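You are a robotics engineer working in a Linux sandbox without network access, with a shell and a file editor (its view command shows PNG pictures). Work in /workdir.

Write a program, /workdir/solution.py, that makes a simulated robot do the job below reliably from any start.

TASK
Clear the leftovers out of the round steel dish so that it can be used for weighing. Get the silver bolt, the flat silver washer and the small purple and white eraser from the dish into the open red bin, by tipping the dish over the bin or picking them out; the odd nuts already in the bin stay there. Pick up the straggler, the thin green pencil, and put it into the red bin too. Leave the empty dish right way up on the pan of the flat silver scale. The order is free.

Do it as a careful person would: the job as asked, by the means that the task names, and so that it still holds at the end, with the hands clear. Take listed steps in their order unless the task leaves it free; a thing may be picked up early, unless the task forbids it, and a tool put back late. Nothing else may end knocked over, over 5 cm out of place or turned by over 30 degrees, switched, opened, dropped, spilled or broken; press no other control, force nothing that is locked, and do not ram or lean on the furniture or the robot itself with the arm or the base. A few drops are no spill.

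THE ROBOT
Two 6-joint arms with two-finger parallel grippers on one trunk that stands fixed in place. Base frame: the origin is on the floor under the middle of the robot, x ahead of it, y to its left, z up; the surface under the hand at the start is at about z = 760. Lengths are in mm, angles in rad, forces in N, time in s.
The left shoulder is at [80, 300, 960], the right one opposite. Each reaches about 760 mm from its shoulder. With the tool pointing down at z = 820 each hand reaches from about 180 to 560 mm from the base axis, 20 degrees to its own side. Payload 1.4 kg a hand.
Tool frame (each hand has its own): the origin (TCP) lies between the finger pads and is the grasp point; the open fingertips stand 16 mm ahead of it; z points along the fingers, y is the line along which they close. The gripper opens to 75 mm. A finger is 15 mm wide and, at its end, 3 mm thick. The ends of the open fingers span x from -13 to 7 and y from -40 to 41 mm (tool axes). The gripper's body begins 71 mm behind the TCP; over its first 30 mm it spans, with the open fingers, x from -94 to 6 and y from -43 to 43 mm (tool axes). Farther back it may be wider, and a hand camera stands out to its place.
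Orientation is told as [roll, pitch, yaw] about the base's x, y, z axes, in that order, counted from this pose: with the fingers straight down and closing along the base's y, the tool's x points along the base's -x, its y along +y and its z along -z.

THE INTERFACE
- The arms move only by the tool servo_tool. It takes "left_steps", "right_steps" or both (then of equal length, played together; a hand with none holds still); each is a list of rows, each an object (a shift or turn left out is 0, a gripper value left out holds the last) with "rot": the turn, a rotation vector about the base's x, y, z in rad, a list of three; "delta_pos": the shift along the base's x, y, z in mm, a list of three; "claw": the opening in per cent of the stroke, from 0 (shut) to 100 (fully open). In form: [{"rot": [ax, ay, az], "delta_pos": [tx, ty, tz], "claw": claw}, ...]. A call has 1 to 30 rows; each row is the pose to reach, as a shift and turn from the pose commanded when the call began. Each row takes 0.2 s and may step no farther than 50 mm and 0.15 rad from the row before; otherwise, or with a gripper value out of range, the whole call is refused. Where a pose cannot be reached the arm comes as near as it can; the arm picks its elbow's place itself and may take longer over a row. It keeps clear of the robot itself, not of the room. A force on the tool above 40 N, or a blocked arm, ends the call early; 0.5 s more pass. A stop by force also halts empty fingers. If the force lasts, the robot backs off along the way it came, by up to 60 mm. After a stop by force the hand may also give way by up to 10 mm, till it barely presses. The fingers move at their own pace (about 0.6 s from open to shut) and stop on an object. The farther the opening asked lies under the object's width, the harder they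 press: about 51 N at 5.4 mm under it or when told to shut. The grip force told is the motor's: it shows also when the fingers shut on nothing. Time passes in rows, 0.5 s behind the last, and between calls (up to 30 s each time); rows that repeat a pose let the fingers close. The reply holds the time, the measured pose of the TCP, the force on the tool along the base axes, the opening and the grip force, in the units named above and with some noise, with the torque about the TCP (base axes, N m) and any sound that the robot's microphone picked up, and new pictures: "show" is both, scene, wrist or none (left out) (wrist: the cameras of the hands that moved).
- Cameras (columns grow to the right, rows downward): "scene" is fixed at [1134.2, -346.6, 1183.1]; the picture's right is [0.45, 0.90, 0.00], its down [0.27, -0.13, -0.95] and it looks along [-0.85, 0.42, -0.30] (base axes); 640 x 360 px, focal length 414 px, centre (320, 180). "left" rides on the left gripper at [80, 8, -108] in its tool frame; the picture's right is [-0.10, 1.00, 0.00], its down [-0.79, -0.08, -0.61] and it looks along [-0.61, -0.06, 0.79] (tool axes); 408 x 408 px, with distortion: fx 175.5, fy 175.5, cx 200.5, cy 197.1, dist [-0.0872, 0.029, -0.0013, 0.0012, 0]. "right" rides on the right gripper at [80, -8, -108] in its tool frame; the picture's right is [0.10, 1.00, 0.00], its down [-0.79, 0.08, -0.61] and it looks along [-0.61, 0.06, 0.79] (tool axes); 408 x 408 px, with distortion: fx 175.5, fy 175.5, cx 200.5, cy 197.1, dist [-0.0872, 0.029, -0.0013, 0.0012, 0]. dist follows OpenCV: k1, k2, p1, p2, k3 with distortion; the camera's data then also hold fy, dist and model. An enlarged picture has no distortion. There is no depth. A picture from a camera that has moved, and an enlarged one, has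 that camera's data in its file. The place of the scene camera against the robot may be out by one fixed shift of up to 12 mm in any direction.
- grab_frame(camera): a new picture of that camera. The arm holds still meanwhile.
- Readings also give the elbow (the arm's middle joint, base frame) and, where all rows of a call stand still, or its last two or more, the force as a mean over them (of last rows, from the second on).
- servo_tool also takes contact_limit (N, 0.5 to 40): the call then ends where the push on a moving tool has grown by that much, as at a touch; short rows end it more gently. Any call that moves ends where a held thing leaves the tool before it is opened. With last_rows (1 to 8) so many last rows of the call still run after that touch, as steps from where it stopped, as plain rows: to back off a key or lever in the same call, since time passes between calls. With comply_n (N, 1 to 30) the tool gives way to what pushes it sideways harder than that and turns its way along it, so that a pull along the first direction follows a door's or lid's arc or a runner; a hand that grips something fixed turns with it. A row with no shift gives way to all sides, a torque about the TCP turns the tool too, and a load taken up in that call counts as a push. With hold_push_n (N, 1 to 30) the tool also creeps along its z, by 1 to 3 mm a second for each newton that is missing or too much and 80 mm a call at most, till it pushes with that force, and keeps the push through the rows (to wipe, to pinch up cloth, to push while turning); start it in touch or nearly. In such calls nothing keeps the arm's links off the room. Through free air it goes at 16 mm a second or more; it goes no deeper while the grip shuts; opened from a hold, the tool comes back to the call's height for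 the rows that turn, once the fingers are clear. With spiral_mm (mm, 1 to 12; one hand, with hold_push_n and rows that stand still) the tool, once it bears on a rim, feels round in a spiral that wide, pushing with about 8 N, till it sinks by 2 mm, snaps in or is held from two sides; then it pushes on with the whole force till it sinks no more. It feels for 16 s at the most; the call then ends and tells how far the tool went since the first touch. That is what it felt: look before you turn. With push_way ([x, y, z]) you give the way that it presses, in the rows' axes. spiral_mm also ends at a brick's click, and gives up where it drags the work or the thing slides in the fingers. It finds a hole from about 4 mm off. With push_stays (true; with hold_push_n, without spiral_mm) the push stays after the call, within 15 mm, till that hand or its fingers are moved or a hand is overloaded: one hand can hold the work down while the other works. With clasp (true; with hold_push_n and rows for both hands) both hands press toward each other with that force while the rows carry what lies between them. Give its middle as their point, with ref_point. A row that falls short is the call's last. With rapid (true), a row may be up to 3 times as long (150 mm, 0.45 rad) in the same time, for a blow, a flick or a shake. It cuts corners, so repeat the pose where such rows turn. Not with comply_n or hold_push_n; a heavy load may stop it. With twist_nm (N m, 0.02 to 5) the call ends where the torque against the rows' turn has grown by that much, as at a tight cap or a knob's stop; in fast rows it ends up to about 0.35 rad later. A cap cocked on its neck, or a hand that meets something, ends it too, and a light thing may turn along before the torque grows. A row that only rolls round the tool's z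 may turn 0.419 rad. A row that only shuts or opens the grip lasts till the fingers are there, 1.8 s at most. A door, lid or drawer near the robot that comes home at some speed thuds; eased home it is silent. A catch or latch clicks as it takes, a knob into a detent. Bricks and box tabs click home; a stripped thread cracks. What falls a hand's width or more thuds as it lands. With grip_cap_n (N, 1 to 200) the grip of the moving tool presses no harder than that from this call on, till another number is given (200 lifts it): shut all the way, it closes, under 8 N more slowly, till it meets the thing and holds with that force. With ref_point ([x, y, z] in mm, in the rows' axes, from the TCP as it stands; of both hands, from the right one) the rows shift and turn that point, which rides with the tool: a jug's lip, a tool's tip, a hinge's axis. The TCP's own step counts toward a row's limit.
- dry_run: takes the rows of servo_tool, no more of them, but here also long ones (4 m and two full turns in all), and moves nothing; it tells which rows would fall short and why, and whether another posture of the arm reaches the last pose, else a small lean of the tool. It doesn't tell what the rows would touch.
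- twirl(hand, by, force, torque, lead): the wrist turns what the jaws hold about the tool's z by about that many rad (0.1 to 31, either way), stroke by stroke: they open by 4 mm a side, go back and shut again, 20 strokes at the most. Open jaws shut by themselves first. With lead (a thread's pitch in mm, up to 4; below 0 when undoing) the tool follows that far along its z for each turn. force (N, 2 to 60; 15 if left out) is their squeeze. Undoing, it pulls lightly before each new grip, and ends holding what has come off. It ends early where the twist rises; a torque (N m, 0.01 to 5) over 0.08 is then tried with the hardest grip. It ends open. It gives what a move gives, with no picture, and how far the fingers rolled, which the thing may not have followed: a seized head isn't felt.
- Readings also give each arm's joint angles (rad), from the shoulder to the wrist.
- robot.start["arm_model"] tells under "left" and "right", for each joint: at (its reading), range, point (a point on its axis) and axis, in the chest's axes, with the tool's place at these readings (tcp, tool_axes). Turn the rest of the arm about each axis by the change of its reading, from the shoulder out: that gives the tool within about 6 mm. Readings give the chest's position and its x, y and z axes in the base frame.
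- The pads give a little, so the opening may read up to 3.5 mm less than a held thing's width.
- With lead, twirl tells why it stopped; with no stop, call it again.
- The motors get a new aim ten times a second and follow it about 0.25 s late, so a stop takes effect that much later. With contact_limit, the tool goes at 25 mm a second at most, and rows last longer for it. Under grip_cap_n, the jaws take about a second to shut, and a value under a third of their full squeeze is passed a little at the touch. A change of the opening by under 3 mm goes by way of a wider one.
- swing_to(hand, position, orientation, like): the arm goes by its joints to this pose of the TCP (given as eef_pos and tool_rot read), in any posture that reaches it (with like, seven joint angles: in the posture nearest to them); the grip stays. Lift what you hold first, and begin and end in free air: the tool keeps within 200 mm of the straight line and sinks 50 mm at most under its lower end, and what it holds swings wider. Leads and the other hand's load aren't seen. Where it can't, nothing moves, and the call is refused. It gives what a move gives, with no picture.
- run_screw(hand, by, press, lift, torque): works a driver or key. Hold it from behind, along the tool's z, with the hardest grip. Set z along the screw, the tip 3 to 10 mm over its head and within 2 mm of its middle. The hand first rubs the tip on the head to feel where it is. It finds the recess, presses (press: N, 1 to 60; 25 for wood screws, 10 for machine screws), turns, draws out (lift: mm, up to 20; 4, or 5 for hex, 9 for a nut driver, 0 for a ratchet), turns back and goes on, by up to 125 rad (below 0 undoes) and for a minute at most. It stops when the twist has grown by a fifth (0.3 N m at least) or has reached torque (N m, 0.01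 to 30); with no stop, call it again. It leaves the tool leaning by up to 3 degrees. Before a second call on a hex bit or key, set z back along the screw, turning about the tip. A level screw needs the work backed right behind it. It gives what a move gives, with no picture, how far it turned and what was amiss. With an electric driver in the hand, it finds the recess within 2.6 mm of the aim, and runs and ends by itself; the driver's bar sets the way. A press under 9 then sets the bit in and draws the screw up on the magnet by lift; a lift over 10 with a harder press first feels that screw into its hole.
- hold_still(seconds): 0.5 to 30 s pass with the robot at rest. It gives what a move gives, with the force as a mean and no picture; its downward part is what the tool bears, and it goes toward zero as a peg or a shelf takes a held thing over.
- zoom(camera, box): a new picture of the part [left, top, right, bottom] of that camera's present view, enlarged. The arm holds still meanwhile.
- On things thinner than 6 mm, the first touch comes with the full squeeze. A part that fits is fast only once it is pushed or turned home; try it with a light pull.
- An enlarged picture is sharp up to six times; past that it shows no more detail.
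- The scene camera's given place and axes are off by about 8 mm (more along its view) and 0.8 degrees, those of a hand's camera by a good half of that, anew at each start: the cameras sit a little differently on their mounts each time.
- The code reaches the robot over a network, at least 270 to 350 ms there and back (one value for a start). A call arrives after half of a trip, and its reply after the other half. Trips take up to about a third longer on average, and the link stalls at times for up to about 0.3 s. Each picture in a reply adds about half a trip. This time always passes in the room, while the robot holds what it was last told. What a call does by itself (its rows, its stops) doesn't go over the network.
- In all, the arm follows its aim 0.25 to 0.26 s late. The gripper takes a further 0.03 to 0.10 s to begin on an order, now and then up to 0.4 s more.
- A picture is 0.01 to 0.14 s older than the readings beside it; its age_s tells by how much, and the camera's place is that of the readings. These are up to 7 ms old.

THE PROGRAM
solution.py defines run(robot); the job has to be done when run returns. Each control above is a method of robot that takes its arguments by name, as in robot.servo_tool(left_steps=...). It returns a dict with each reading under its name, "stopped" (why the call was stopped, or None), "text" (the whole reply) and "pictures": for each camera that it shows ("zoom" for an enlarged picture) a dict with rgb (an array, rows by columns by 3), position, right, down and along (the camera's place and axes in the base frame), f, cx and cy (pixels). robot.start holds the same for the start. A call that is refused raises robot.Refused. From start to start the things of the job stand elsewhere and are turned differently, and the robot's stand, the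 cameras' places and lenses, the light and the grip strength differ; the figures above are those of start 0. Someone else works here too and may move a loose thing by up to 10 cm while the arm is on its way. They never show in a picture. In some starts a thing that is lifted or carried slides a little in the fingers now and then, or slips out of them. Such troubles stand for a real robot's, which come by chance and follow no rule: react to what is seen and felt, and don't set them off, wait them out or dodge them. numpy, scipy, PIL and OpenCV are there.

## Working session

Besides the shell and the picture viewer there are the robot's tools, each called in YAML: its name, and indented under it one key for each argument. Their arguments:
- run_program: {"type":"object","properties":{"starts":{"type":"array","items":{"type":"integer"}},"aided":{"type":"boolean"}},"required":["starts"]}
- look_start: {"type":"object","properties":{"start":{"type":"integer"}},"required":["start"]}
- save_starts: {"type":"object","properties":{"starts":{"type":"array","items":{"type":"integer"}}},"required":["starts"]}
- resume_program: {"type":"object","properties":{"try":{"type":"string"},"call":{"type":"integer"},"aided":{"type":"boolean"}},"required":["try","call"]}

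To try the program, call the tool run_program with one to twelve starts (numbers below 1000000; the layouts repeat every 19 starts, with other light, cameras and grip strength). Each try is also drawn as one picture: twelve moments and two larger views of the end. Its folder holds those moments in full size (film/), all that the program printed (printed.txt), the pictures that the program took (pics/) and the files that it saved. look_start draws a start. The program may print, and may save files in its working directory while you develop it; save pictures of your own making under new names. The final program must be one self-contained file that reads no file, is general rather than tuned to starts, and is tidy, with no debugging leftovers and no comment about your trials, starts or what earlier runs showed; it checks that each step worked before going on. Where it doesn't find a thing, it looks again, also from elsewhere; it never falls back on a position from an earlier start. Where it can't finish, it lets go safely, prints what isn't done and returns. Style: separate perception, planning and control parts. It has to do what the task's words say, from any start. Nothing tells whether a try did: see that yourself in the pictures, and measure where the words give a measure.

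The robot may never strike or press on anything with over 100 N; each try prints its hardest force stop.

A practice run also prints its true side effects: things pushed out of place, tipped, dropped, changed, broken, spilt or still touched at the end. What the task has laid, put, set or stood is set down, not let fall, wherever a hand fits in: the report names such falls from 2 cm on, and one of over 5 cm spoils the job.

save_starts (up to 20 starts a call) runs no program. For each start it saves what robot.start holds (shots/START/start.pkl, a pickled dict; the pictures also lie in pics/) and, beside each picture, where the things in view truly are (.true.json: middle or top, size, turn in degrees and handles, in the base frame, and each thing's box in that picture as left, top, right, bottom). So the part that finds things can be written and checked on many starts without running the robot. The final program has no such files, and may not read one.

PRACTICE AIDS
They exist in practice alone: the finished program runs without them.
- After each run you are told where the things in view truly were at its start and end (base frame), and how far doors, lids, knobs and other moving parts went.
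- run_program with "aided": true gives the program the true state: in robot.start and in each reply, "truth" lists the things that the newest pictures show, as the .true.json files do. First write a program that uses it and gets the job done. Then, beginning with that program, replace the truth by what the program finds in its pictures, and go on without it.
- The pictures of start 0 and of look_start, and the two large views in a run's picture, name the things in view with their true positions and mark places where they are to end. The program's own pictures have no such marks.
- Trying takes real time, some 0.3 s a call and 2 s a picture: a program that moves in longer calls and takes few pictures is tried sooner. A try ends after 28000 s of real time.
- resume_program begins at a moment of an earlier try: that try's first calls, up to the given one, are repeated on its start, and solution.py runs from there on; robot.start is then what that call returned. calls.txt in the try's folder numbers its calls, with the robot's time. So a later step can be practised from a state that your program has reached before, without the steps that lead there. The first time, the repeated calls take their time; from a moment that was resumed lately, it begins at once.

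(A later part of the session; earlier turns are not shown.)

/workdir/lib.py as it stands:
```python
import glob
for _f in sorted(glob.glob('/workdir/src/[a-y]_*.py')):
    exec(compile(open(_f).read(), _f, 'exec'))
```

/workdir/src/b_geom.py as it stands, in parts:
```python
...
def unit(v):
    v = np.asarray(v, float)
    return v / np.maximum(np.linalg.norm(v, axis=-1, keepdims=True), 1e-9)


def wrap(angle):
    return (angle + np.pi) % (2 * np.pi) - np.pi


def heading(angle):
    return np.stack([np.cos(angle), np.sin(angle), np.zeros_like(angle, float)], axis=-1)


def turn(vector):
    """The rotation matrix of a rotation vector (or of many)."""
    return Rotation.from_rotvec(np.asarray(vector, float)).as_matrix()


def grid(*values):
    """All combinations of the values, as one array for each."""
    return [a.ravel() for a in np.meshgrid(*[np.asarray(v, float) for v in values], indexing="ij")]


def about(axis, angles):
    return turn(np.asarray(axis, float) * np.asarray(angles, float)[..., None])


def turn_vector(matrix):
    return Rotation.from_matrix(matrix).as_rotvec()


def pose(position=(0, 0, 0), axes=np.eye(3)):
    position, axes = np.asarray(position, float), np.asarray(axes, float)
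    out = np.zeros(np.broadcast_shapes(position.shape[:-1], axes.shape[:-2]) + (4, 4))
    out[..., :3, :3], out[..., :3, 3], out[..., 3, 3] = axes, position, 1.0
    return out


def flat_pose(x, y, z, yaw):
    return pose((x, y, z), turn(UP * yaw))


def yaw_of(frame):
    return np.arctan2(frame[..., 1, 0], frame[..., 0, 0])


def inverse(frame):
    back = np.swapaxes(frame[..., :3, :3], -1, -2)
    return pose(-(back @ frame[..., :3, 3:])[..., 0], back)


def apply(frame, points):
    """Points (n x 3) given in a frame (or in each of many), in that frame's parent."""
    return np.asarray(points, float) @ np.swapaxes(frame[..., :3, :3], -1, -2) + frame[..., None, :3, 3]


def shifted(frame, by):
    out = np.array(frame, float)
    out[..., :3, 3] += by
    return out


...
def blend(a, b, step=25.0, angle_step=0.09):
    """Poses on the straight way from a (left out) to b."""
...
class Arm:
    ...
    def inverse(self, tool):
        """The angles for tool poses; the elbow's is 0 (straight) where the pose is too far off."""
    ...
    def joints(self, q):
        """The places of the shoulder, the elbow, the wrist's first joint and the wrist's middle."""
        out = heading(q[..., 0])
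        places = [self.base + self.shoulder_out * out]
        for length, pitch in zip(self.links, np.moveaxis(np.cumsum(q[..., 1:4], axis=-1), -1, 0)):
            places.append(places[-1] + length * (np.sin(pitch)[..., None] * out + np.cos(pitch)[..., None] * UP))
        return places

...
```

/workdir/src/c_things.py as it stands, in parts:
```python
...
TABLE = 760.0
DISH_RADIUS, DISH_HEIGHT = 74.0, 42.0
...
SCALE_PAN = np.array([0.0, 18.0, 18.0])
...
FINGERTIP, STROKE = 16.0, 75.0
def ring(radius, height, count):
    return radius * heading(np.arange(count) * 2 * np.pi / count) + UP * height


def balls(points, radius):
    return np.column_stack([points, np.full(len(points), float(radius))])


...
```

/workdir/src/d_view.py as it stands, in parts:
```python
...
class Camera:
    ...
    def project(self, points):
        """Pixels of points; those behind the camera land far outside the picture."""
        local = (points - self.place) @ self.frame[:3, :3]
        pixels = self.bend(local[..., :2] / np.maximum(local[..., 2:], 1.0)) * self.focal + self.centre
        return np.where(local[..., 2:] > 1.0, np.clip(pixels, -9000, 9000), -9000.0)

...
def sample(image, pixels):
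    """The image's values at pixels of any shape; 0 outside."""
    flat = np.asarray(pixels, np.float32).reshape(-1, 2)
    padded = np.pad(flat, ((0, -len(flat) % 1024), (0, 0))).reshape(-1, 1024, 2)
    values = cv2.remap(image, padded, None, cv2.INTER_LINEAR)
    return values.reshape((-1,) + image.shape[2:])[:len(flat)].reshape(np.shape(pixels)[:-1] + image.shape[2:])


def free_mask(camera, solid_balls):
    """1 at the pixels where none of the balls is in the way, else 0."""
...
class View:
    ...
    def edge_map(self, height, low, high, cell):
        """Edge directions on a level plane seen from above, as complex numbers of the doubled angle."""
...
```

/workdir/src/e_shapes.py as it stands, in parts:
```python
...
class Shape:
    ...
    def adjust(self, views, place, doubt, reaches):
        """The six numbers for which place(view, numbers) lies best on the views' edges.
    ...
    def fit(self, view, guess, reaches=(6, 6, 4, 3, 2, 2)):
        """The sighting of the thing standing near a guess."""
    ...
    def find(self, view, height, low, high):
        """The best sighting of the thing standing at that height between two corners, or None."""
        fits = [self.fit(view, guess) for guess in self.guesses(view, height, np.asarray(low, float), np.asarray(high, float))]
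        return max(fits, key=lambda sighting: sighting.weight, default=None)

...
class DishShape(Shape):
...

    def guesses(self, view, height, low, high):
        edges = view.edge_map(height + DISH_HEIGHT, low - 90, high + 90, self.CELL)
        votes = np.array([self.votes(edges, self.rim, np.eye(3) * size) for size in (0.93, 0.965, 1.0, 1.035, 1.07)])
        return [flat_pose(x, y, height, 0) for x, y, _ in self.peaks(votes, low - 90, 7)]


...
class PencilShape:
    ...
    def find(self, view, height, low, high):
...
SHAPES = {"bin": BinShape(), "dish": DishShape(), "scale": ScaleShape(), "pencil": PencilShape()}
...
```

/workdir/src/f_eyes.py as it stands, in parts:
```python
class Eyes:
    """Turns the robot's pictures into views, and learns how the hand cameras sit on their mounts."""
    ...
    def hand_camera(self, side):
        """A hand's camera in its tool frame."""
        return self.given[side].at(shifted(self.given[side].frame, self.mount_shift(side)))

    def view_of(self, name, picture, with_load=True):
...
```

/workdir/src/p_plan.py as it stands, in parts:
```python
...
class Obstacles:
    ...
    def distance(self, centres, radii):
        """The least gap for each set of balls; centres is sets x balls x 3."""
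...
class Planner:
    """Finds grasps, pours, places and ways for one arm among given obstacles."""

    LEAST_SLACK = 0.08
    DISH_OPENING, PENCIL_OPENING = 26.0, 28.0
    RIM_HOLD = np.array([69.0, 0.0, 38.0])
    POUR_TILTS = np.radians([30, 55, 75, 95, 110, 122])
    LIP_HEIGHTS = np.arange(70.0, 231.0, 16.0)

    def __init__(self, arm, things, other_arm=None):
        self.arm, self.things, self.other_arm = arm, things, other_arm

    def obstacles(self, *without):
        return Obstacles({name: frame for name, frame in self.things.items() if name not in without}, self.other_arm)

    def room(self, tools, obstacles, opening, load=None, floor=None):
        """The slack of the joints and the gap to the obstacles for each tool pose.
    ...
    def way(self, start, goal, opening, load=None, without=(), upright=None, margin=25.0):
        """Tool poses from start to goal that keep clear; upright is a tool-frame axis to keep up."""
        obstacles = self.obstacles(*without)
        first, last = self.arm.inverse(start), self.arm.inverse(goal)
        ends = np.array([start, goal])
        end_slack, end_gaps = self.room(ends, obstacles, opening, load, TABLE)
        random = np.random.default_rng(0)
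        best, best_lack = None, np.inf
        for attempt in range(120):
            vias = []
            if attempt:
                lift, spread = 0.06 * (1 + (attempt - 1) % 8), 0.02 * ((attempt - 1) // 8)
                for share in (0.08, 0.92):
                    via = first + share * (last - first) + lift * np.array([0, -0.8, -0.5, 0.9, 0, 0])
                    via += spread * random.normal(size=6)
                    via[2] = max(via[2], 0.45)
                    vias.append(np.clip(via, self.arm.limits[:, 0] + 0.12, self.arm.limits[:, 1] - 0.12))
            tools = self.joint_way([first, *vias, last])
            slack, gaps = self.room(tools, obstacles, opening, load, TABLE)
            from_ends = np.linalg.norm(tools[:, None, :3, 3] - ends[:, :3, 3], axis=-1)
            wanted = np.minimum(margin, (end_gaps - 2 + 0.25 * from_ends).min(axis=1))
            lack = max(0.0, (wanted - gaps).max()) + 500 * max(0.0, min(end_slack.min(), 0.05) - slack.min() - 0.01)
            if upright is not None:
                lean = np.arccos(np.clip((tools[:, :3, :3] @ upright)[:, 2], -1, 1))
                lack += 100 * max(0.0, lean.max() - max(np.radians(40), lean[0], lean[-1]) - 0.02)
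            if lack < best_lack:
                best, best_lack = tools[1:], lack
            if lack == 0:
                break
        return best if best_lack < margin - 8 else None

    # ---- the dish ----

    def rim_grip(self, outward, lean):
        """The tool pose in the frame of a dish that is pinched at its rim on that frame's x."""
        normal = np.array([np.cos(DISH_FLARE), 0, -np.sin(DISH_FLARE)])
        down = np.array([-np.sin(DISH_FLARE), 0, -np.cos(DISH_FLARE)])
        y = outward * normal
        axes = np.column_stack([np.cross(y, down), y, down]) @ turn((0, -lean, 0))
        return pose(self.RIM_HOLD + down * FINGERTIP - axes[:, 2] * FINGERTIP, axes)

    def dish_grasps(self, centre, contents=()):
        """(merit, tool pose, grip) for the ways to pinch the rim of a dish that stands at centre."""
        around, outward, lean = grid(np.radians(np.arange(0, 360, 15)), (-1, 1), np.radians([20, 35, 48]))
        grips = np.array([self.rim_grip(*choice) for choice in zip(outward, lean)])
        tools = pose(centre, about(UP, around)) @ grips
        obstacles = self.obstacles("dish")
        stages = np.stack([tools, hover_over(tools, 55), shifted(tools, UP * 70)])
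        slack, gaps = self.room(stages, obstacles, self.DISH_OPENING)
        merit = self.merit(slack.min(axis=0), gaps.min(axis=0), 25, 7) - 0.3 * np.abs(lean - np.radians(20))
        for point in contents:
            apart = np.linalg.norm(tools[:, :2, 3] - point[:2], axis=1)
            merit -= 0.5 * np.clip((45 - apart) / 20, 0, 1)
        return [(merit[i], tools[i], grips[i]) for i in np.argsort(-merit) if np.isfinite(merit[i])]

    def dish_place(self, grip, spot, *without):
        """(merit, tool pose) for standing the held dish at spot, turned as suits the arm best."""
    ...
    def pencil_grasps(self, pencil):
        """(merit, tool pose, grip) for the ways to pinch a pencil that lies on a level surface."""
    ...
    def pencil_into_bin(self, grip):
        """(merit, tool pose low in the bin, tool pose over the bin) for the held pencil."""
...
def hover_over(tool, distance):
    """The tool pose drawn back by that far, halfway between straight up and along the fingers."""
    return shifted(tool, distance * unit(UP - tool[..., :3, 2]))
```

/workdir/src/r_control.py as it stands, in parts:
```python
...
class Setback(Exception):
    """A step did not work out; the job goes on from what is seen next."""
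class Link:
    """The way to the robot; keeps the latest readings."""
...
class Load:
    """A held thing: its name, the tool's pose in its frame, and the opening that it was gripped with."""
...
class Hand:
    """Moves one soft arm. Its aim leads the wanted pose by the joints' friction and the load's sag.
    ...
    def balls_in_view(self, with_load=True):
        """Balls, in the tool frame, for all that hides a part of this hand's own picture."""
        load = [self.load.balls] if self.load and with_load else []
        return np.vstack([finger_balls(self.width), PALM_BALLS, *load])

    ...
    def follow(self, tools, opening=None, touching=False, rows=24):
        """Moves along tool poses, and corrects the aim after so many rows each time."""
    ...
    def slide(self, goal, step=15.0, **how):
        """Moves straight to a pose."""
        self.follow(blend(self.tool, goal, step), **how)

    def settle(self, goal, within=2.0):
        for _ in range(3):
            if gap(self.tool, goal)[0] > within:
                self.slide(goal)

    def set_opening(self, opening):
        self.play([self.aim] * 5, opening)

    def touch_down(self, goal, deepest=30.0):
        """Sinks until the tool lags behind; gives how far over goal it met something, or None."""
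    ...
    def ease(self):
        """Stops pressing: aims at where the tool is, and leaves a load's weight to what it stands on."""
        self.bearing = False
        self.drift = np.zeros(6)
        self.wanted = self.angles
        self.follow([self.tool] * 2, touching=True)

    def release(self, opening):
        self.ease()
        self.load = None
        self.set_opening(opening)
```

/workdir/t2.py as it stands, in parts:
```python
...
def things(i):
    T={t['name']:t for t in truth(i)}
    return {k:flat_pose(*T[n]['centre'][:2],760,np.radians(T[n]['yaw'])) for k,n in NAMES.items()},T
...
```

View /workdir/v/a.png

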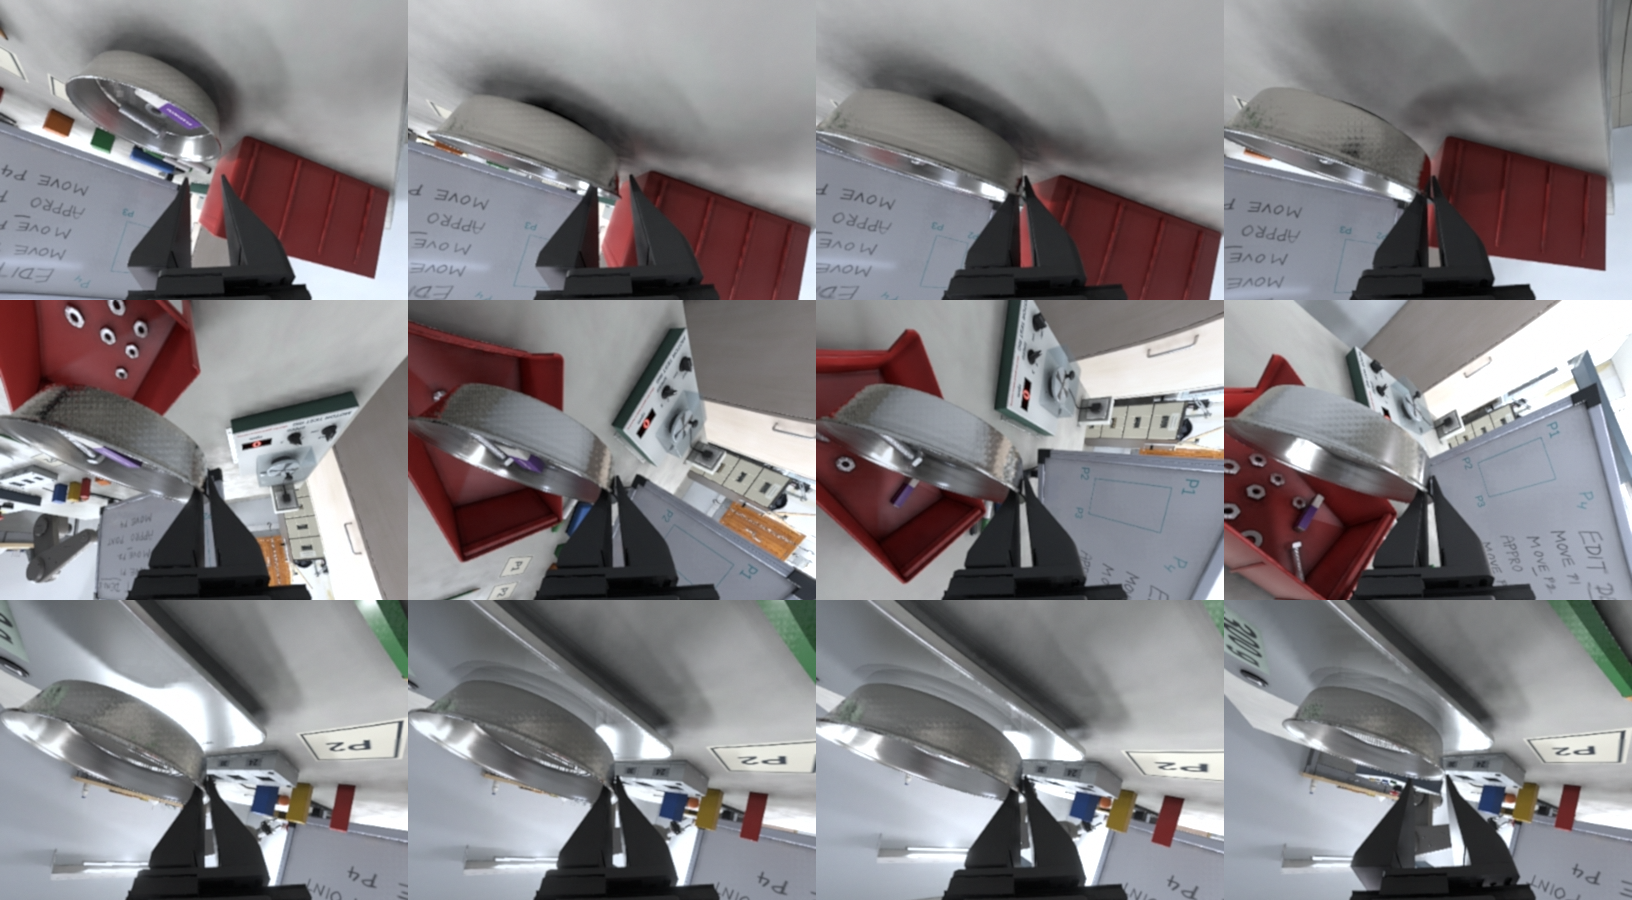

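```bash
cd /workdir && python - <<'E'
s=open('src/p_plan.py').read()
s=s.replace('''        end_slack, end_gaps = self.room(ends, obstacles, opening, load, TABLE)''','''        end_slack, end_gaps = self.room(ends, obstacles, opening, load, TABLE + self.CLUTTER)''')
s=s.replace('''            slack, gaps = self.room(tools, obstacles, opening, load, TABLE)
            from_ends''','''            slack, gaps = self.room(tools, obstacles, opening, load, TABLE + self.CLUTTER)
            from_ends''')
s=s.replace('''    LEAST_SLACK = 0.08
''','''    LEAST_SLACK, CLUTTER = 0.08, 30.0
''')
s=s.replace('''    # ---- the dish ----
''','''    def parking(self):
        """A pose with the arm folded and swung out to its own side."""
        side = np.sign(self.arm.base[1])
        return pose(self.arm.base * (1, 1, 0) + (150, side * 200, TABLE + 230), about(UP, side * np.pi / 4) @ TOOL_DOWN)

    def look(self, points, distance, camera, hiding, near, load=None, without=(), earlier=()):
        """(merit, tool pose) for the best view of the points, close to a given pose in the joints.

        camera and the balls that hide a part of its picture are in the tool frame. Views like
        those from the earlier camera places are avoided.
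        """
        tilt, toward, roll, far = grid(np.radians([0, 14, 28, 42, 56]), np.radians(np.arange(0, 360, 30)),
                                       np.radians(np.arange(0, 360, 20)), (1.0, 1.25))
        slant, centre = turn(np.cross(heading(toward), UP) * tilt[:, None]), points.mean(axis=0)
        axes = slant @ about(UP, roll) @ TOOL_DOWN @ turn((0, 0.2, 0))
        eyes = centre + slant[:, :, 2] * distance * far[:, None]
        tools = pose(eyes - axes @ camera.place, axes)
        merit = self.merit(*self.room(tools, self.obstacles(*without), STROKE, load, TABLE + self.CLUTTER), 45, 30)
        visible = sample(free_mask(camera, hiding), camera.project(apply(inverse(tools), points))).mean(axis=1)
        sight = centre + 30 * UP + unit(eyes - centre)[:, None] * np.arange(60.0, 240, 20)[:, None]
        blocked = np.clip(1 - self.obstacles("dish", "scale").distance(sight, 0.0) / 50, 0, 1) * (centre[2] < TABLE + 50)
        travel = np.abs(self.arm.inverse(tools) - self.arm.inverse(near)) @ (1.0, 0.6, 0.6, 0.5, 0.6, 0.4)
        merit += 4 * (visible - 1) - 0.8 * tilt - 0.8 * (far - 1) - blocked - 0.25 * travel
        for eye in earlier:
            merit -= 2 * np.clip(1 - np.linalg.norm(eyes - eye, axis=1) / 130, 0, 1)
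        return merit.max(), tools[np.argmax(merit)]

    # ---- the dish ----
''')
s=s.replace('''    def dish_grasps(self, centre, contents=()):''','''    def dish_grasps(self, dish, contents=()):''').replace('''"""(merit, tool pose, grip) for the ways to pinch the rim of a dish that stands at centre."""''','''"""(merit, tool pose, grip) for the ways to pinch the rim of a standing dish."""''').replace("tools = pose(centre, about(UP, around)) @ grips","tools = pose(dish[:3, 3], about(UP, around)) @ grips")
open('src/p_plan.py','w').write(s)

s=open('src/e_shapes.py').read()
s=s.replace('''    def guesses(self, view, height, low, high):
        edges = view.edge_map(height + DISH_HEIGHT,''','''    def fit_held(self, view, grip):
        """The grip with which the dish hangs in the fingers, and how well the picture bears it out."""
        def fit_from(held):
            def moved(numbers):
                return pose(numbers[..., :3], turn(numbers[..., 3:])) @ held

            numbers, support, seen = self.adjust([view], lambda _, numbers: view.tool @ moved(numbers),
                                                 np.array([5, 2.5, 5, 0.07, 0.15, 0.07]), (8, 6, 4, 3, 2, 2))
            return inverse(moved(numbers)), support * min(1.0, seen / 0.6)

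        return max((fit_from(pose(axes=turn((0, swing, 0))) @ inverse(grip)) for swing in (0, -0.12, 0.12, -0.26, 0.26, -0.42, 0.42)),
                   key=lambda fit: fit[1])

    def guesses(self, view, height, low, high):
        edges = view.edge_map(height + DISH_HEIGHT,''')
open('src/e_shapes.py','w').write(s)
E
cat > src/s_job.py <<'E'


# ======================================================================================
# The job
# ======================================================================================

class Job:
    """Keeps what is known of the things, and works through the steps until all are done."""

    BENCH = ((-100, -500), (750, 720))
    GOOD = {"bin": 0.3, "dish": 0.5, "scale": 0.5, "pencil": 0.4}
    LOOK_DISTANCE = {"bin": 340.0, "dish": 250.0, "scale": 320.0, "pencil": 270.0}
    HOVER = 55.0

    def __init__(self, robot):
        self.link = Link(robot)
        self.hands = {side: Hand(self.link, side) for side in HANDS}
        self.eyes = Eyes(self.link, self.hands)
        self.things, self.tilts, self.contents = {}, {}, []

    # ---- getting about ----

    def other(self, hand):
        return next(other for other in self.hands.values() if other is not hand)

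    def planner(self, hand, among_arms=False):
        return Planner(hand.arm, self.things, self.other(hand).balls()[::3] if among_arms else None)

    def travel(self, hand, goal, opening=None, upright=False):
        """Moves through free air, clear of all that is known."""
        load = hand.load
        way = self.planner(hand, True).way(hand.tool, goal, max(hand.width, opening or 0), load and load.balls,
                                           (load.name,) if load else (), inverse(load.grip)[:3, 2] if upright else None)
        if way is None:
            raise Setback(f"no clear way for the {hand.side} hand")
        hand.follow(way, opening)

    def park(self, hand):
        parking = self.planner(hand).parking()
        if gap(hand.tool, parking)[0] > 30:
            self.travel(hand, parking, STROKE)

    def use(self, side):
        """The hand of that side, with the other one out of its way."""
        self.park(self.other(self.hands[side]))
        return self.hands[side]

    # ---- looking ----

    def survey(self):
        """Raises both hands, and finds the things roughly with the scene camera."""
        views = [self.eyes.view_of("scene", self.link.reading["pictures"]["scene"])]
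        for hand in self.hands.values():
            hand.slide(shifted(hand.tool, UP * 120), 30)
        self.use("left")
        views.append(self.eyes.view("scene"))
        for name, shape in SHAPES.items():
            sightings = [sighting for view in views for sighting in [shape.find(view, TABLE, *self.BENCH)] if sighting]
            if sightings:
                self.things[name] = max(sightings, key=lambda sighting: sighting.weight).frame
                self.things[name][2, 3] = TABLE

    def spot(self, name, view, around, reach=130.0):
        """Looks for a thing near a pose in one view, and keeps its place if it is there."""
        sighting = SHAPES[name].find(view, around[2, 3], around[:2, 3] - reach, around[:2, 3] + reach)
        trace(self, "spot", name, sighting, view)
        if sighting is None or sighting.weight < self.GOOD[name] or np.abs(sighting.frame - around)[:2, 3].max() > reach + 40:
            return None
        self.things[name], self.tilts[name] = sighting.frame, sighting.tilt
        return sighting

    def plan_look(self, hand, name, frame, near=None, earlier=()):
        load = hand.load
        return self.planner(hand).look(apply(frame, KEY_POINTS[name]), self.LOOK_DISTANCE[name], self.eyes.hand_camera(hand.side),
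                                       hand.balls_in_view(), hand.tool if near is None else near,
                                       load and load.balls, (load.name,) if load else (), earlier)

    def look_at(self, hand, name, frame, near=None, earlier=()):
        merit, tool = self.plan_look(hand, name, frame, near, earlier)
        if not np.isfinite(merit):
            raise Setback(f"no view of the {name}")
        self.travel(hand, tool, None if hand.load else STROKE)
        return self.eyes.view(hand.side)

    def locate(self, hand, name, near=None):
        """Finds a thing with a hand's camera, from up to three sides, and gives the last view."""
        earlier = []
        for _ in range(3):
            view = self.look_at(hand, name, self.things[name], near, earlier)
            sighting = self.spot(name, view, self.things[name])
            if sighting and sighting.seen > 0.7:
                return view
            earlier.append(view.camera.place)
        if not sighting:
            raise Setback(f"the {name} is not where it was")
        return view

    # ---- picking up ----

    def pick(self, hand, name, choose, opening):
        """Hovers over the grasp that choose gives, follows the thing if it has moved, and grips it."""
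        planned_for, (tool, grip) = self.things[name], choose()
        self.travel(hand, hover_over(tool, self.HOVER), opening)
        for _ in range(5):
            hand.settle(hover_over(tool, self.HOVER), 3.0)
            before = self.things[name]
            if not self.spot(name, self.eyes.view(hand.side), before):
                raise Setback(f"the {name} is not under the hand")
            now = self.things[name]
            if name == "dish":
                now = self.things[name] = pose(now[:3, 3], before[:3, :3])
            elif now[:3, 0] @ before[:3, 0] < 0:
                now = self.things[name] = now @ flat_pose(0, 0, 0, np.pi)
            tool, (distance, angle) = now @ inverse(before) @ tool, gap(before, now)
            if distance < 9 and angle < 0.1:
                break
            if gap(planned_for, now)[0] > 30 or gap(planned_for, now)[1] > 0.2:
                planned_for, (tool, grip) = now, choose()
                self.travel(hand, hover_over(tool, self.HOVER), opening)
        else:
            raise Setback(f"the {name} does not stay still")
        hand.slide(hover_over(tool, 22), 12)
        if name == "pencil":
            hand.settle(shifted(tool, UP * 18))
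            met = hand.touch_down(tool)
            hand.ease()
        else:
            hand.slide(tool, 8)
            hand.settle(tool)
            hand.ease()
        trace(self, "down", name, tool)
        hand.set_opening(0)
        trace(self, "shut", name, hand.width)
        if not GRIP_WIDTHS[name][0] < hand.width < GRIP_WIDTHS[name][1]:
            hand.release(opening)
            hand.slide(hover_over(hand.tool, self.HOVER))
            raise Setback(f"the fingers missed the {name}")
        hand.load = Load(name, grip, hand.width)
        if name == "pencil":
            level = hand.tool[2, 3] + FINGERTIP * hand.tool[2, 2]
            around = pose((*self.things[name][:2, 3], level), self.things[name][:3, :3])
            if self.spot(name, self.eyes.view(hand.side, False), around):
                hand.load.grip = inverse(self.things[name]) @ hand.tool
        hand.bearing = True
        hand.slide(shifted(tool, UP * 70), 12)
        self.check_hold(hand)

    def check_hold(self, hand):
        load = hand.load
        trace(self, "hold", load.name, hand.width)
        if hand.width < GRIP_WIDTHS[load.name][0]:
            hand.load = None
            raise Setback(f"the {load.name} slipped from the fingers")
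        if load.name == "dish":
            grip, support = SHAPES["dish"].fit_held(self.eyes.view(hand.side, False), load.grip)
            trace(self, "held", support, load.grip, grip)
            if support > 0.4:
                load.grip = grip

    # ---- the pencil ----

    def pencil_plan(self, planner, pencil):
        """(merit, tool pose, grip) of the best grasp that also lets the pencil into the bin."""
        best = (-np.inf, None, None)
        for merit, tool, grip in planner.pencil_grasps(pencil)[:20]:
            if merit > best[0]:
                best = max(best, (merit + planner.pencil_into_bin(grip)[0], tool, grip), key=lambda plan: plan[0])
        return best

    def pencil_to_bin(self):
        hand = self.use("left")
        self.locate(hand, "pencil")

        def choose():
            merit, tool, grip = self.pencil_plan(self.planner(hand), self.things["pencil"])
            trace(self, "pencil plan", merit)
            if not np.isfinite(merit):
                raise Setback("the pencil is out of the left hand's reach")
            return tool, grip

        self.pick(hand, "pencil", choose, Planner.PENCIL_OPENING)
        self.locate(hand, "bin", self.planner(hand).pencil_into_bin(hand.load.grip)[2])
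        self.check_hold(hand)
        merit, low, over = self.planner(hand).pencil_into_bin(hand.load.grip)
        trace(self, "into bin", merit, self.tilts["bin"])
        low, over = (pose(tool[:3, 3], turn(-self.tilts["bin"]) @ tool[:3, :3]) for tool in (low, over))
        self.travel(hand, over)
        hand.settle(over)
        self.check_hold(hand)
        hand.follow(blend(over, shifted(low, UP * 25), 12), rows=6)
        met = hand.touch_down(low)
        trace(self, "met", met)
        hand.release(22)
        hand.follow(blend(hand.tool, over, 12), rows=7)
        del self.things["pencil"]

    # ---- the dish ----

    def pan(self):
        return apply(self.things["scale"], SCALE_PAN[None])[0]

    def dish_plan(self, planner, to_pour):
        """(merit, tool pose, grip) of the best grasp for pouring and then for the scale, or for that alone."""
        best, known = (-np.inf, None, None), {}
        for merit, tool, grip in planner.dish_grasps(self.things["dish"], self.contents):
            key = grip.tobytes()
            if key not in known and merit > best[0]:
                placing = planner.dish_place(grip, self.pan())[0]
                known[key] = planner.pour(grip)[0] + max(placing, -2.0) if to_pour else placing
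                best = max(best, (merit + known[key], tool, grip), key=lambda plan: plan[0])
        return best

    def pick_dish(self, hand, to_pour):
        self.locate(hand, "dish")

        def choose():
            merit, tool, grip = self.dish_plan(self.planner(hand), to_pour)
            trace(self, "dish plan", merit)
            if not np.isfinite(merit):
                raise Setback(f"the dish is out of the {hand.side} hand's reach")
            return tool, grip

        self.pick(hand, "dish", choose, Planner.DISH_OPENING)

    def pour(self, hand):
        merit, path = self.planner(hand).pour(hand.load.grip)
        trace(self, "pour", merit)
        if path is None:
            raise Setback("no way to tip the dish over the bin")
        self.travel(hand, path[0], upright=True)
        hand.settle(path[0], 4.0)
        self.check_hold(hand)
        hand.follow(path, rows=8)
        hand.follow(path[-1:].repeat(4, axis=0))
        trace(self, "poured")
        hand.follow(path[::-2], rows=12)
        self.check_hold(hand)

    def set_dish_down(self, hand, spot):
        merit, tool = self.planner(hand).dish_place(hand.load.grip, spot)
        self.travel(hand, shifted(tool, UP * 45), upright=True)
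        self.check_hold(hand)
        merit, tool = self.planner(hand).dish_place(hand.load.grip, spot)
        trace(self, "place", merit)
        self.travel(hand, shifted(tool, UP * 45))
        hand.slide(shifted(tool, UP * 22))
        hand.settle(shifted(tool, UP * 22), 3.0)
        met = hand.touch_down(tool)
        trace(self, "met", met)
        self.things["dish"] = pose(spot)
        hand.release(Planner.DISH_OPENING)
        trace(self, "released")
        hand.slide(hover_over(hand.tool, self.HOVER), 12)

    def do(self):
        self.survey()
        hand = self.use("left")
        self.locate(hand, "bin")
        if self.pencil_plan(self.planner(hand), self.things["pencil"])[0] > -2:
            self.pencil_to_bin()
            self.locate(hand, "bin")
        home = self.things["dish"][:3, 3]
        self.locate(hand, "scale")
        self.pick_dish(hand, True)
        self.pour(hand)
        if self.planner(hand).dish_place(hand.load.grip, self.pan())[0] < -1.5:
            self.set_dish_down(hand, home)
            hand = self.use("right")
            self.locate(hand, "scale")
            self.pick_dish(hand, False)
        self.set_dish_down(hand, self.pan())
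        self.locate(hand, "dish")
        self.locate(self.use("left"), "bin")
        self.park(self.hands["left"])


def run(robot):
    Job(robot).do()
E
cat >> src/c_things.py <<'E'


GRIP_WIDTHS = {"dish": (1.5, 9.0), "pencil": (3.0, 11.0)}
KEY_POINTS = {
    "dish": ring(DISH_RADIUS + 15, 30, 16), "pencil": np.vstack([np.linspace((-105, y, 4), (105, y, 4), 8) for y in (-15, 15)]),
    "bin": np.column_stack(grid((-85, 0, 85), (-125, 0, 125), (10, 125))),
    "scale": np.column_stack(grid((-100, -50, 0, 50, 100), (-125, -60, 0, 60, 125), (18,)))}
E
cat > build.py <<'E'
"""build.py dev|final : concatenate src into solution.py"""
import glob,re,sys
code=''.join(open(f).read() for f in sorted(glob.glob('/workdir/src/[a-y]_*.py')))
if sys.argv[1]=='final':
    code=re.sub(r'(?m)^ *trace\(self, .*\n','',code)
else:
    code+='\n\n'+open('/workdir/devtail.py').read()
open('/workdir/solution.py','w').write(code)
E
cat > devtail.py <<'E'
import sys, time, pickle, traceback
np.set_printoptions(precision=2,suppress=True,linewidth=200)
_NAMES={'dish':'steel parts dish','bin':'parts bin','scale':'kitchen scale','pencil':'pencil'}
_T={}; _LOG=[]; _OUT=None; _VIEWS=[]
def _short(t): return '%s%s y%s t%s'%(t['name'][-6:],[int(x) for x in t['centre']],t.get('yaw'),t.get('tilt',0))
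def _say(*a): print(*a,file=_OUT,flush=True)
class _Rec:
    def __init__(s,robot):
        s._r=robot; s.start=robot.start; s.Refused=robot.Refused; _LOG.append(('start',{},robot.start)); s.note(robot.start)
    def note(s,r):
        for t in r.get('truth',[]):
            if t['name'] in(*_NAMES.values(),'bolt','washer','eraser'):
                old=_T.get(t['name']); _T[t['name']]=t
                if old and np.linalg.norm(np.subtract(old['centre'],t['centre']))>3 and t['name'] in('parts bin','kitchen scale'): _say('   !!! MOVED',_short(old),_short(t))
        for l in r['text'].split('\n'):
            if l.startswith('heard') : _say('   ',len(_LOG)-1,r['time'],l)
        if r.get('stopped'): _say('   STOPPED',r['stopped'])
    def __getattr__(s,n):
        f=getattr(s._r,n)
        def call(**k):
            r=f(**k); _LOG.append((n,k,r)); s.note(r); return r
        return call
def trace(job,what,*a):
    head='%3d %5.1f %s'%(len(_LOG)-1,job.link.reading['time'],what)
    if what=='spot':
        name,sg,view=a; t=_T.get(_NAMES[name]); o=''
        if sg is not None:
            o='%s yaw %.0f w%.2f s%.2f tilt %s'%(sg.frame[:3,3].round(0),np.degrees(yaw_of(sg.frame)),sg.weight,sg.seen,np.degrees(sg.tilt[:2]).round(1))
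            if t: o+=' | err %s %.0f'%((sg.frame[:3,3]-t['centre']+UP*t['size'][2]/2).round(0),0 if name=='dish' else np.degrees(wrap(yaw_of(sg.frame)-np.radians(t['yaw']))))
        _say(head,name,o); _VIEWS.append((len(_LOG)-1,name,view.camera.frame,sg and (sg.frame,sg.support,sg.seen,sg.tilt)))
    elif what=='held':
        d=inverse(a[2])@a[1]; _say(head,'%.2f'%a[0],d[:3,3],np.degrees(turn_vector(d[:3,:3])),_short(_T[_NAMES['dish']]) if _T else '')
    elif what=='down':
        h=min(job.hands.values(),key=lambda h:gap(h.tool,a[1])[0]); _say(head,a[0],h.tool[:3,3]-a[1][:3,3],_short(_T[_NAMES[a[0]]]) if _T else '')
    else: _say(head,*[np.round(x,2) if isinstance(x,(float,np.ndarray)) else x for x in a])
_run=run
def run(robot):
    global _OUT
    _OUT=open('out.txt','w'); t0=time.time(); c0=time.process_time()
    try: _run(_Rec(robot))
    except Exception: _say(traceback.format_exc()); print(traceback.format_exc().splitlines()[-1])
    finally:
        _say('real %.0f cpu %.0f'%(time.time()-t0,time.process_time()-c0),[_short(t) for t in _T.values()])
        pickle.dump(_LOG,open('log.pkl','wb')); pickle.dump(_VIEWS,open('views.pkl','wb'))
E
python build.py dev && python -c "import solution"; df -h . | tail -1; du -sh runs
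```

```text
/dev/vda        252G  1.6G   80G   2% /
110M	runs
```

run_program:
  starts: [0]
  aided: true

```text
start 0: the program ran to its end; ended at 167 s after 73 calls; force stops 0; side effects: none; picture: runs/007_start0/film.png
truly, at the start (base frame, mm): bolt middle [555.0, 126.0, 783.0], turned -90.0 degrees; parts bin middle [475.0, 352.0, 822.0], turned -147.0 degrees; eraser middle [487.0, 126.0, 780.0], turned -90.0 degrees; washer middle [523.0, 126.0, 775.0], turned -90.0 degrees; pencil middle [509.0, -26.0, 764.0], turned 16.0 degrees; steel parts dish middle [520.0, 126.0, 781.0], turned -90.0 degrees; kitchen scale pan top [518.0, -174.0, 778.0], turned -90.0 degrees; kitchen scale tare button middle [414.0, -229.0, 779.0], slid to -0.0 (shut 0.0, open 2.0); kitchen scale middle [500.0, -174.0, 769.0], turned -90.0 degrees; marker pen middle [665.0, 266.0, 769.0], turned -82.0 degrees; console power switch middle [779.0, -455.0, 821.0], turned to 0.0 degrees (shut 0.0, open 90.0); marker pen middle [715.0, 256.0, 769.0], turned -94.0 degrees; square peg middle [815.0, -199.0, 797.0], turned -85.0 degrees; park button middle [708.0, -604.0, 814.0], slid to -0.0 (shut 0.0, open 4.0)
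truly, at the end (base frame, mm): bolt middle [502.0, 266.0, 769.0], turned 9.0 degrees; parts bin middle [475.0, 352.0, 822.0], turned -147.0 degrees; eraser middle [483.0, 294.0, 770.0], turned -175.0 degrees; pencil middle [479.0, 365.0, 775.0], turned -56.0 degrees; steel parts dish middle [510.0, -173.0, 799.0], turned 169.0 degrees; kitchen scale pan top [518.0, -174.0, 778.0], turned -90.0 degrees; nut middle [419.0, 381.0, 768.0], turned -9.0 degrees; nut middle [446.0, 402.0, 768.0], turned -5.0 degrees; nut middle [438.0, 346.0, 768.0], turned -10.0 degrees; nut middle [474.0, 415.0, 768.0], turned -11.0 degrees; nut middle [467.0, 369.0, 768.0], turned -27.0 degrees; nut middle [492.0, 388.0, 768.0], turned -40.0 degrees; kitchen scale tare button middle [414.0, -229.0, 779.0], slid to -0.0 (shut 0.0, open 2.0); nut middle [515.0, 350.0, 768.0], turned -44.0 degrees
truly, parts that move: kitchen scale tare button slides from 0 (shut) to 2 (open) mm: -0 at the start, -0 to -0 on the way, -0 at the end; console power switch turns from 0 (shut) to 90 (open) degrees: 0 at the start, 0 to 0 on the way, 0 at the end; park button slides from 0 (shut) to 4 (open) mm: -0 at the start, -0 to -0 on the way, -0 at the end; rig speed dial turns from -50 (shut) to 50 (open) degrees: -50 at the start, -50 to -50 on the way, -50 at the end; servo button slides from 0 (shut) to 4 (open) mm: -0 at the start, -0 to -0 on the way, -0 at the end
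```

```bash
cd /workdir && cat runs/007_start0/out.txt
```

```text
  6  16.8 spot bin [480. 355. 765.] yaw -149 w0.81 s0.92 tilt [-2.  -0.5] | err [5. 3. 5.] -2
  8  21.6 spot pencil [516. -22. 760.] yaw 15 w0.92 s1.00 tilt [0. 0.] | err [7. 4. 0.] -1
  8  21.6 pencil plan -0.28
 12  30.9 spot pencil [516. -22. 760.] yaw 15 w0.91 s1.00 tilt [0. 0.] | err [7. 4. 0.] -1
 16  38.1 down pencil [ 1.39 -0.5   8.44] pencil[509, -26, 764] y16.0 t0
 17  40.2 shut pencil 5.1
 18  40.2 spot pencil [502. -30. 769.] yaw 13 w0.35 s0.50 tilt [0. 0.] | err [-7. -5.  9.] -5
 19  43.1 hold pencil 5.1
 21  48.9 spot bin [477. 356. 764.] yaw -148 w0.77 s0.88 tilt [-2.2 -0.4] | err [2. 4. 4.] -1
 21  48.9 hold pencil 5.1
 21  48.9 into bin -0.09 [-0.04 -0.01 -0.  ]
 23  55.1 hold pencil 5.1
 26  62.2 met 4.78
 32  74.2 spot bin [476. 352. 762.] yaw -149 w0.75 s0.95 tilt [-2.7  0.2] | err [1. 0. 2.] -2
 34  79.5 spot scale [ 503. -176.  762.] yaw -91 w0.82 s0.98 tilt [-1.9  2.1] | err [ 3. -2.  2.] -1
 36  83.7 spot dish [525. 129. 759.] yaw -0 w0.62 s1.00 tilt [-0.1  1.7] | err [ 5.  3. -1.] 0
 36  83.7 dish plan -1.73
 39  94.9 spot dish [516. 120. 764.] yaw 0 w0.61 s1.00 tilt [-1.7 -0.2] | err [-4. -6.  4.] 0
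 41  96.8 spot dish [509. 120. 765.] yaw -4 w0.60 s1.00 tilt [-1.4 -0.6] | err [-11.  -6.   5.] 0
 44 102.5 down dish [ 0.53  0.65 -0.17] s dish[520, 126, 781] y-90.0 t0
 45 104.6 shut dish 4.4
 46 106.9 hold dish 4.4
 47 106.9 held 0.56 [0.18 0.62 4.05] [-3.51 -7.24  0.31] s dish[504, 116, 841] y-103.0 t6
 47 106.9 pour -1.03
 50 116.5 hold dish 4.3
 51 116.5 held 0.62 [ 1.18  0.92 -0.24] [ 0.49  0.26 -0.21] s dish[448, 438, 943] y-180.0 t26
    54 124.9 heard: thud, thud, thud
 56 129.3 poured
 58 135.2 hold dish 4.3
 59 135.2 held 0.62 [-0.16 -0.25  1.26] [ 0.17 -0.66 -0.77] s dish[448, 435, 950] y-180.0 t25
 61 143.6 hold dish 4.1
 62 143.6 held 0.63 [-0.34 -1.55  2.83] [-0.87  0.26  0.33] s dish[504, -172, 837] y168.0 t2
 62 143.6 place -0.37
 65 149.5 met 3.14
 67 153.1 released
 70 157.7 spot dish [ 507. -174.  777.] yaw 0 w0.70 s1.00 tilt [-1.6  1.7] | err [-3. -1. -1.] 0
 72 163.4 spot bin [478. 341. 749.] yaw -146 w0.47 s0.96 tilt [-3.9 -2.1] | err [  3. -11. -10.] 1
real 282 cpu 11 ['bolt[502, 266, 769] y9.0 t172', 'ts bin[475, 352, 822] y-147.0 t0', 'eraser[483, 294, 770] y-175.0 t0', 'washer[445, 322, 765] y141.0 t0', 'pencil[479, 365, 775] y-56.0 t19', 's dish[510, -173, 799] y169.0 t0', ' scale[500, -174, 769] y-90.0 t0']
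```

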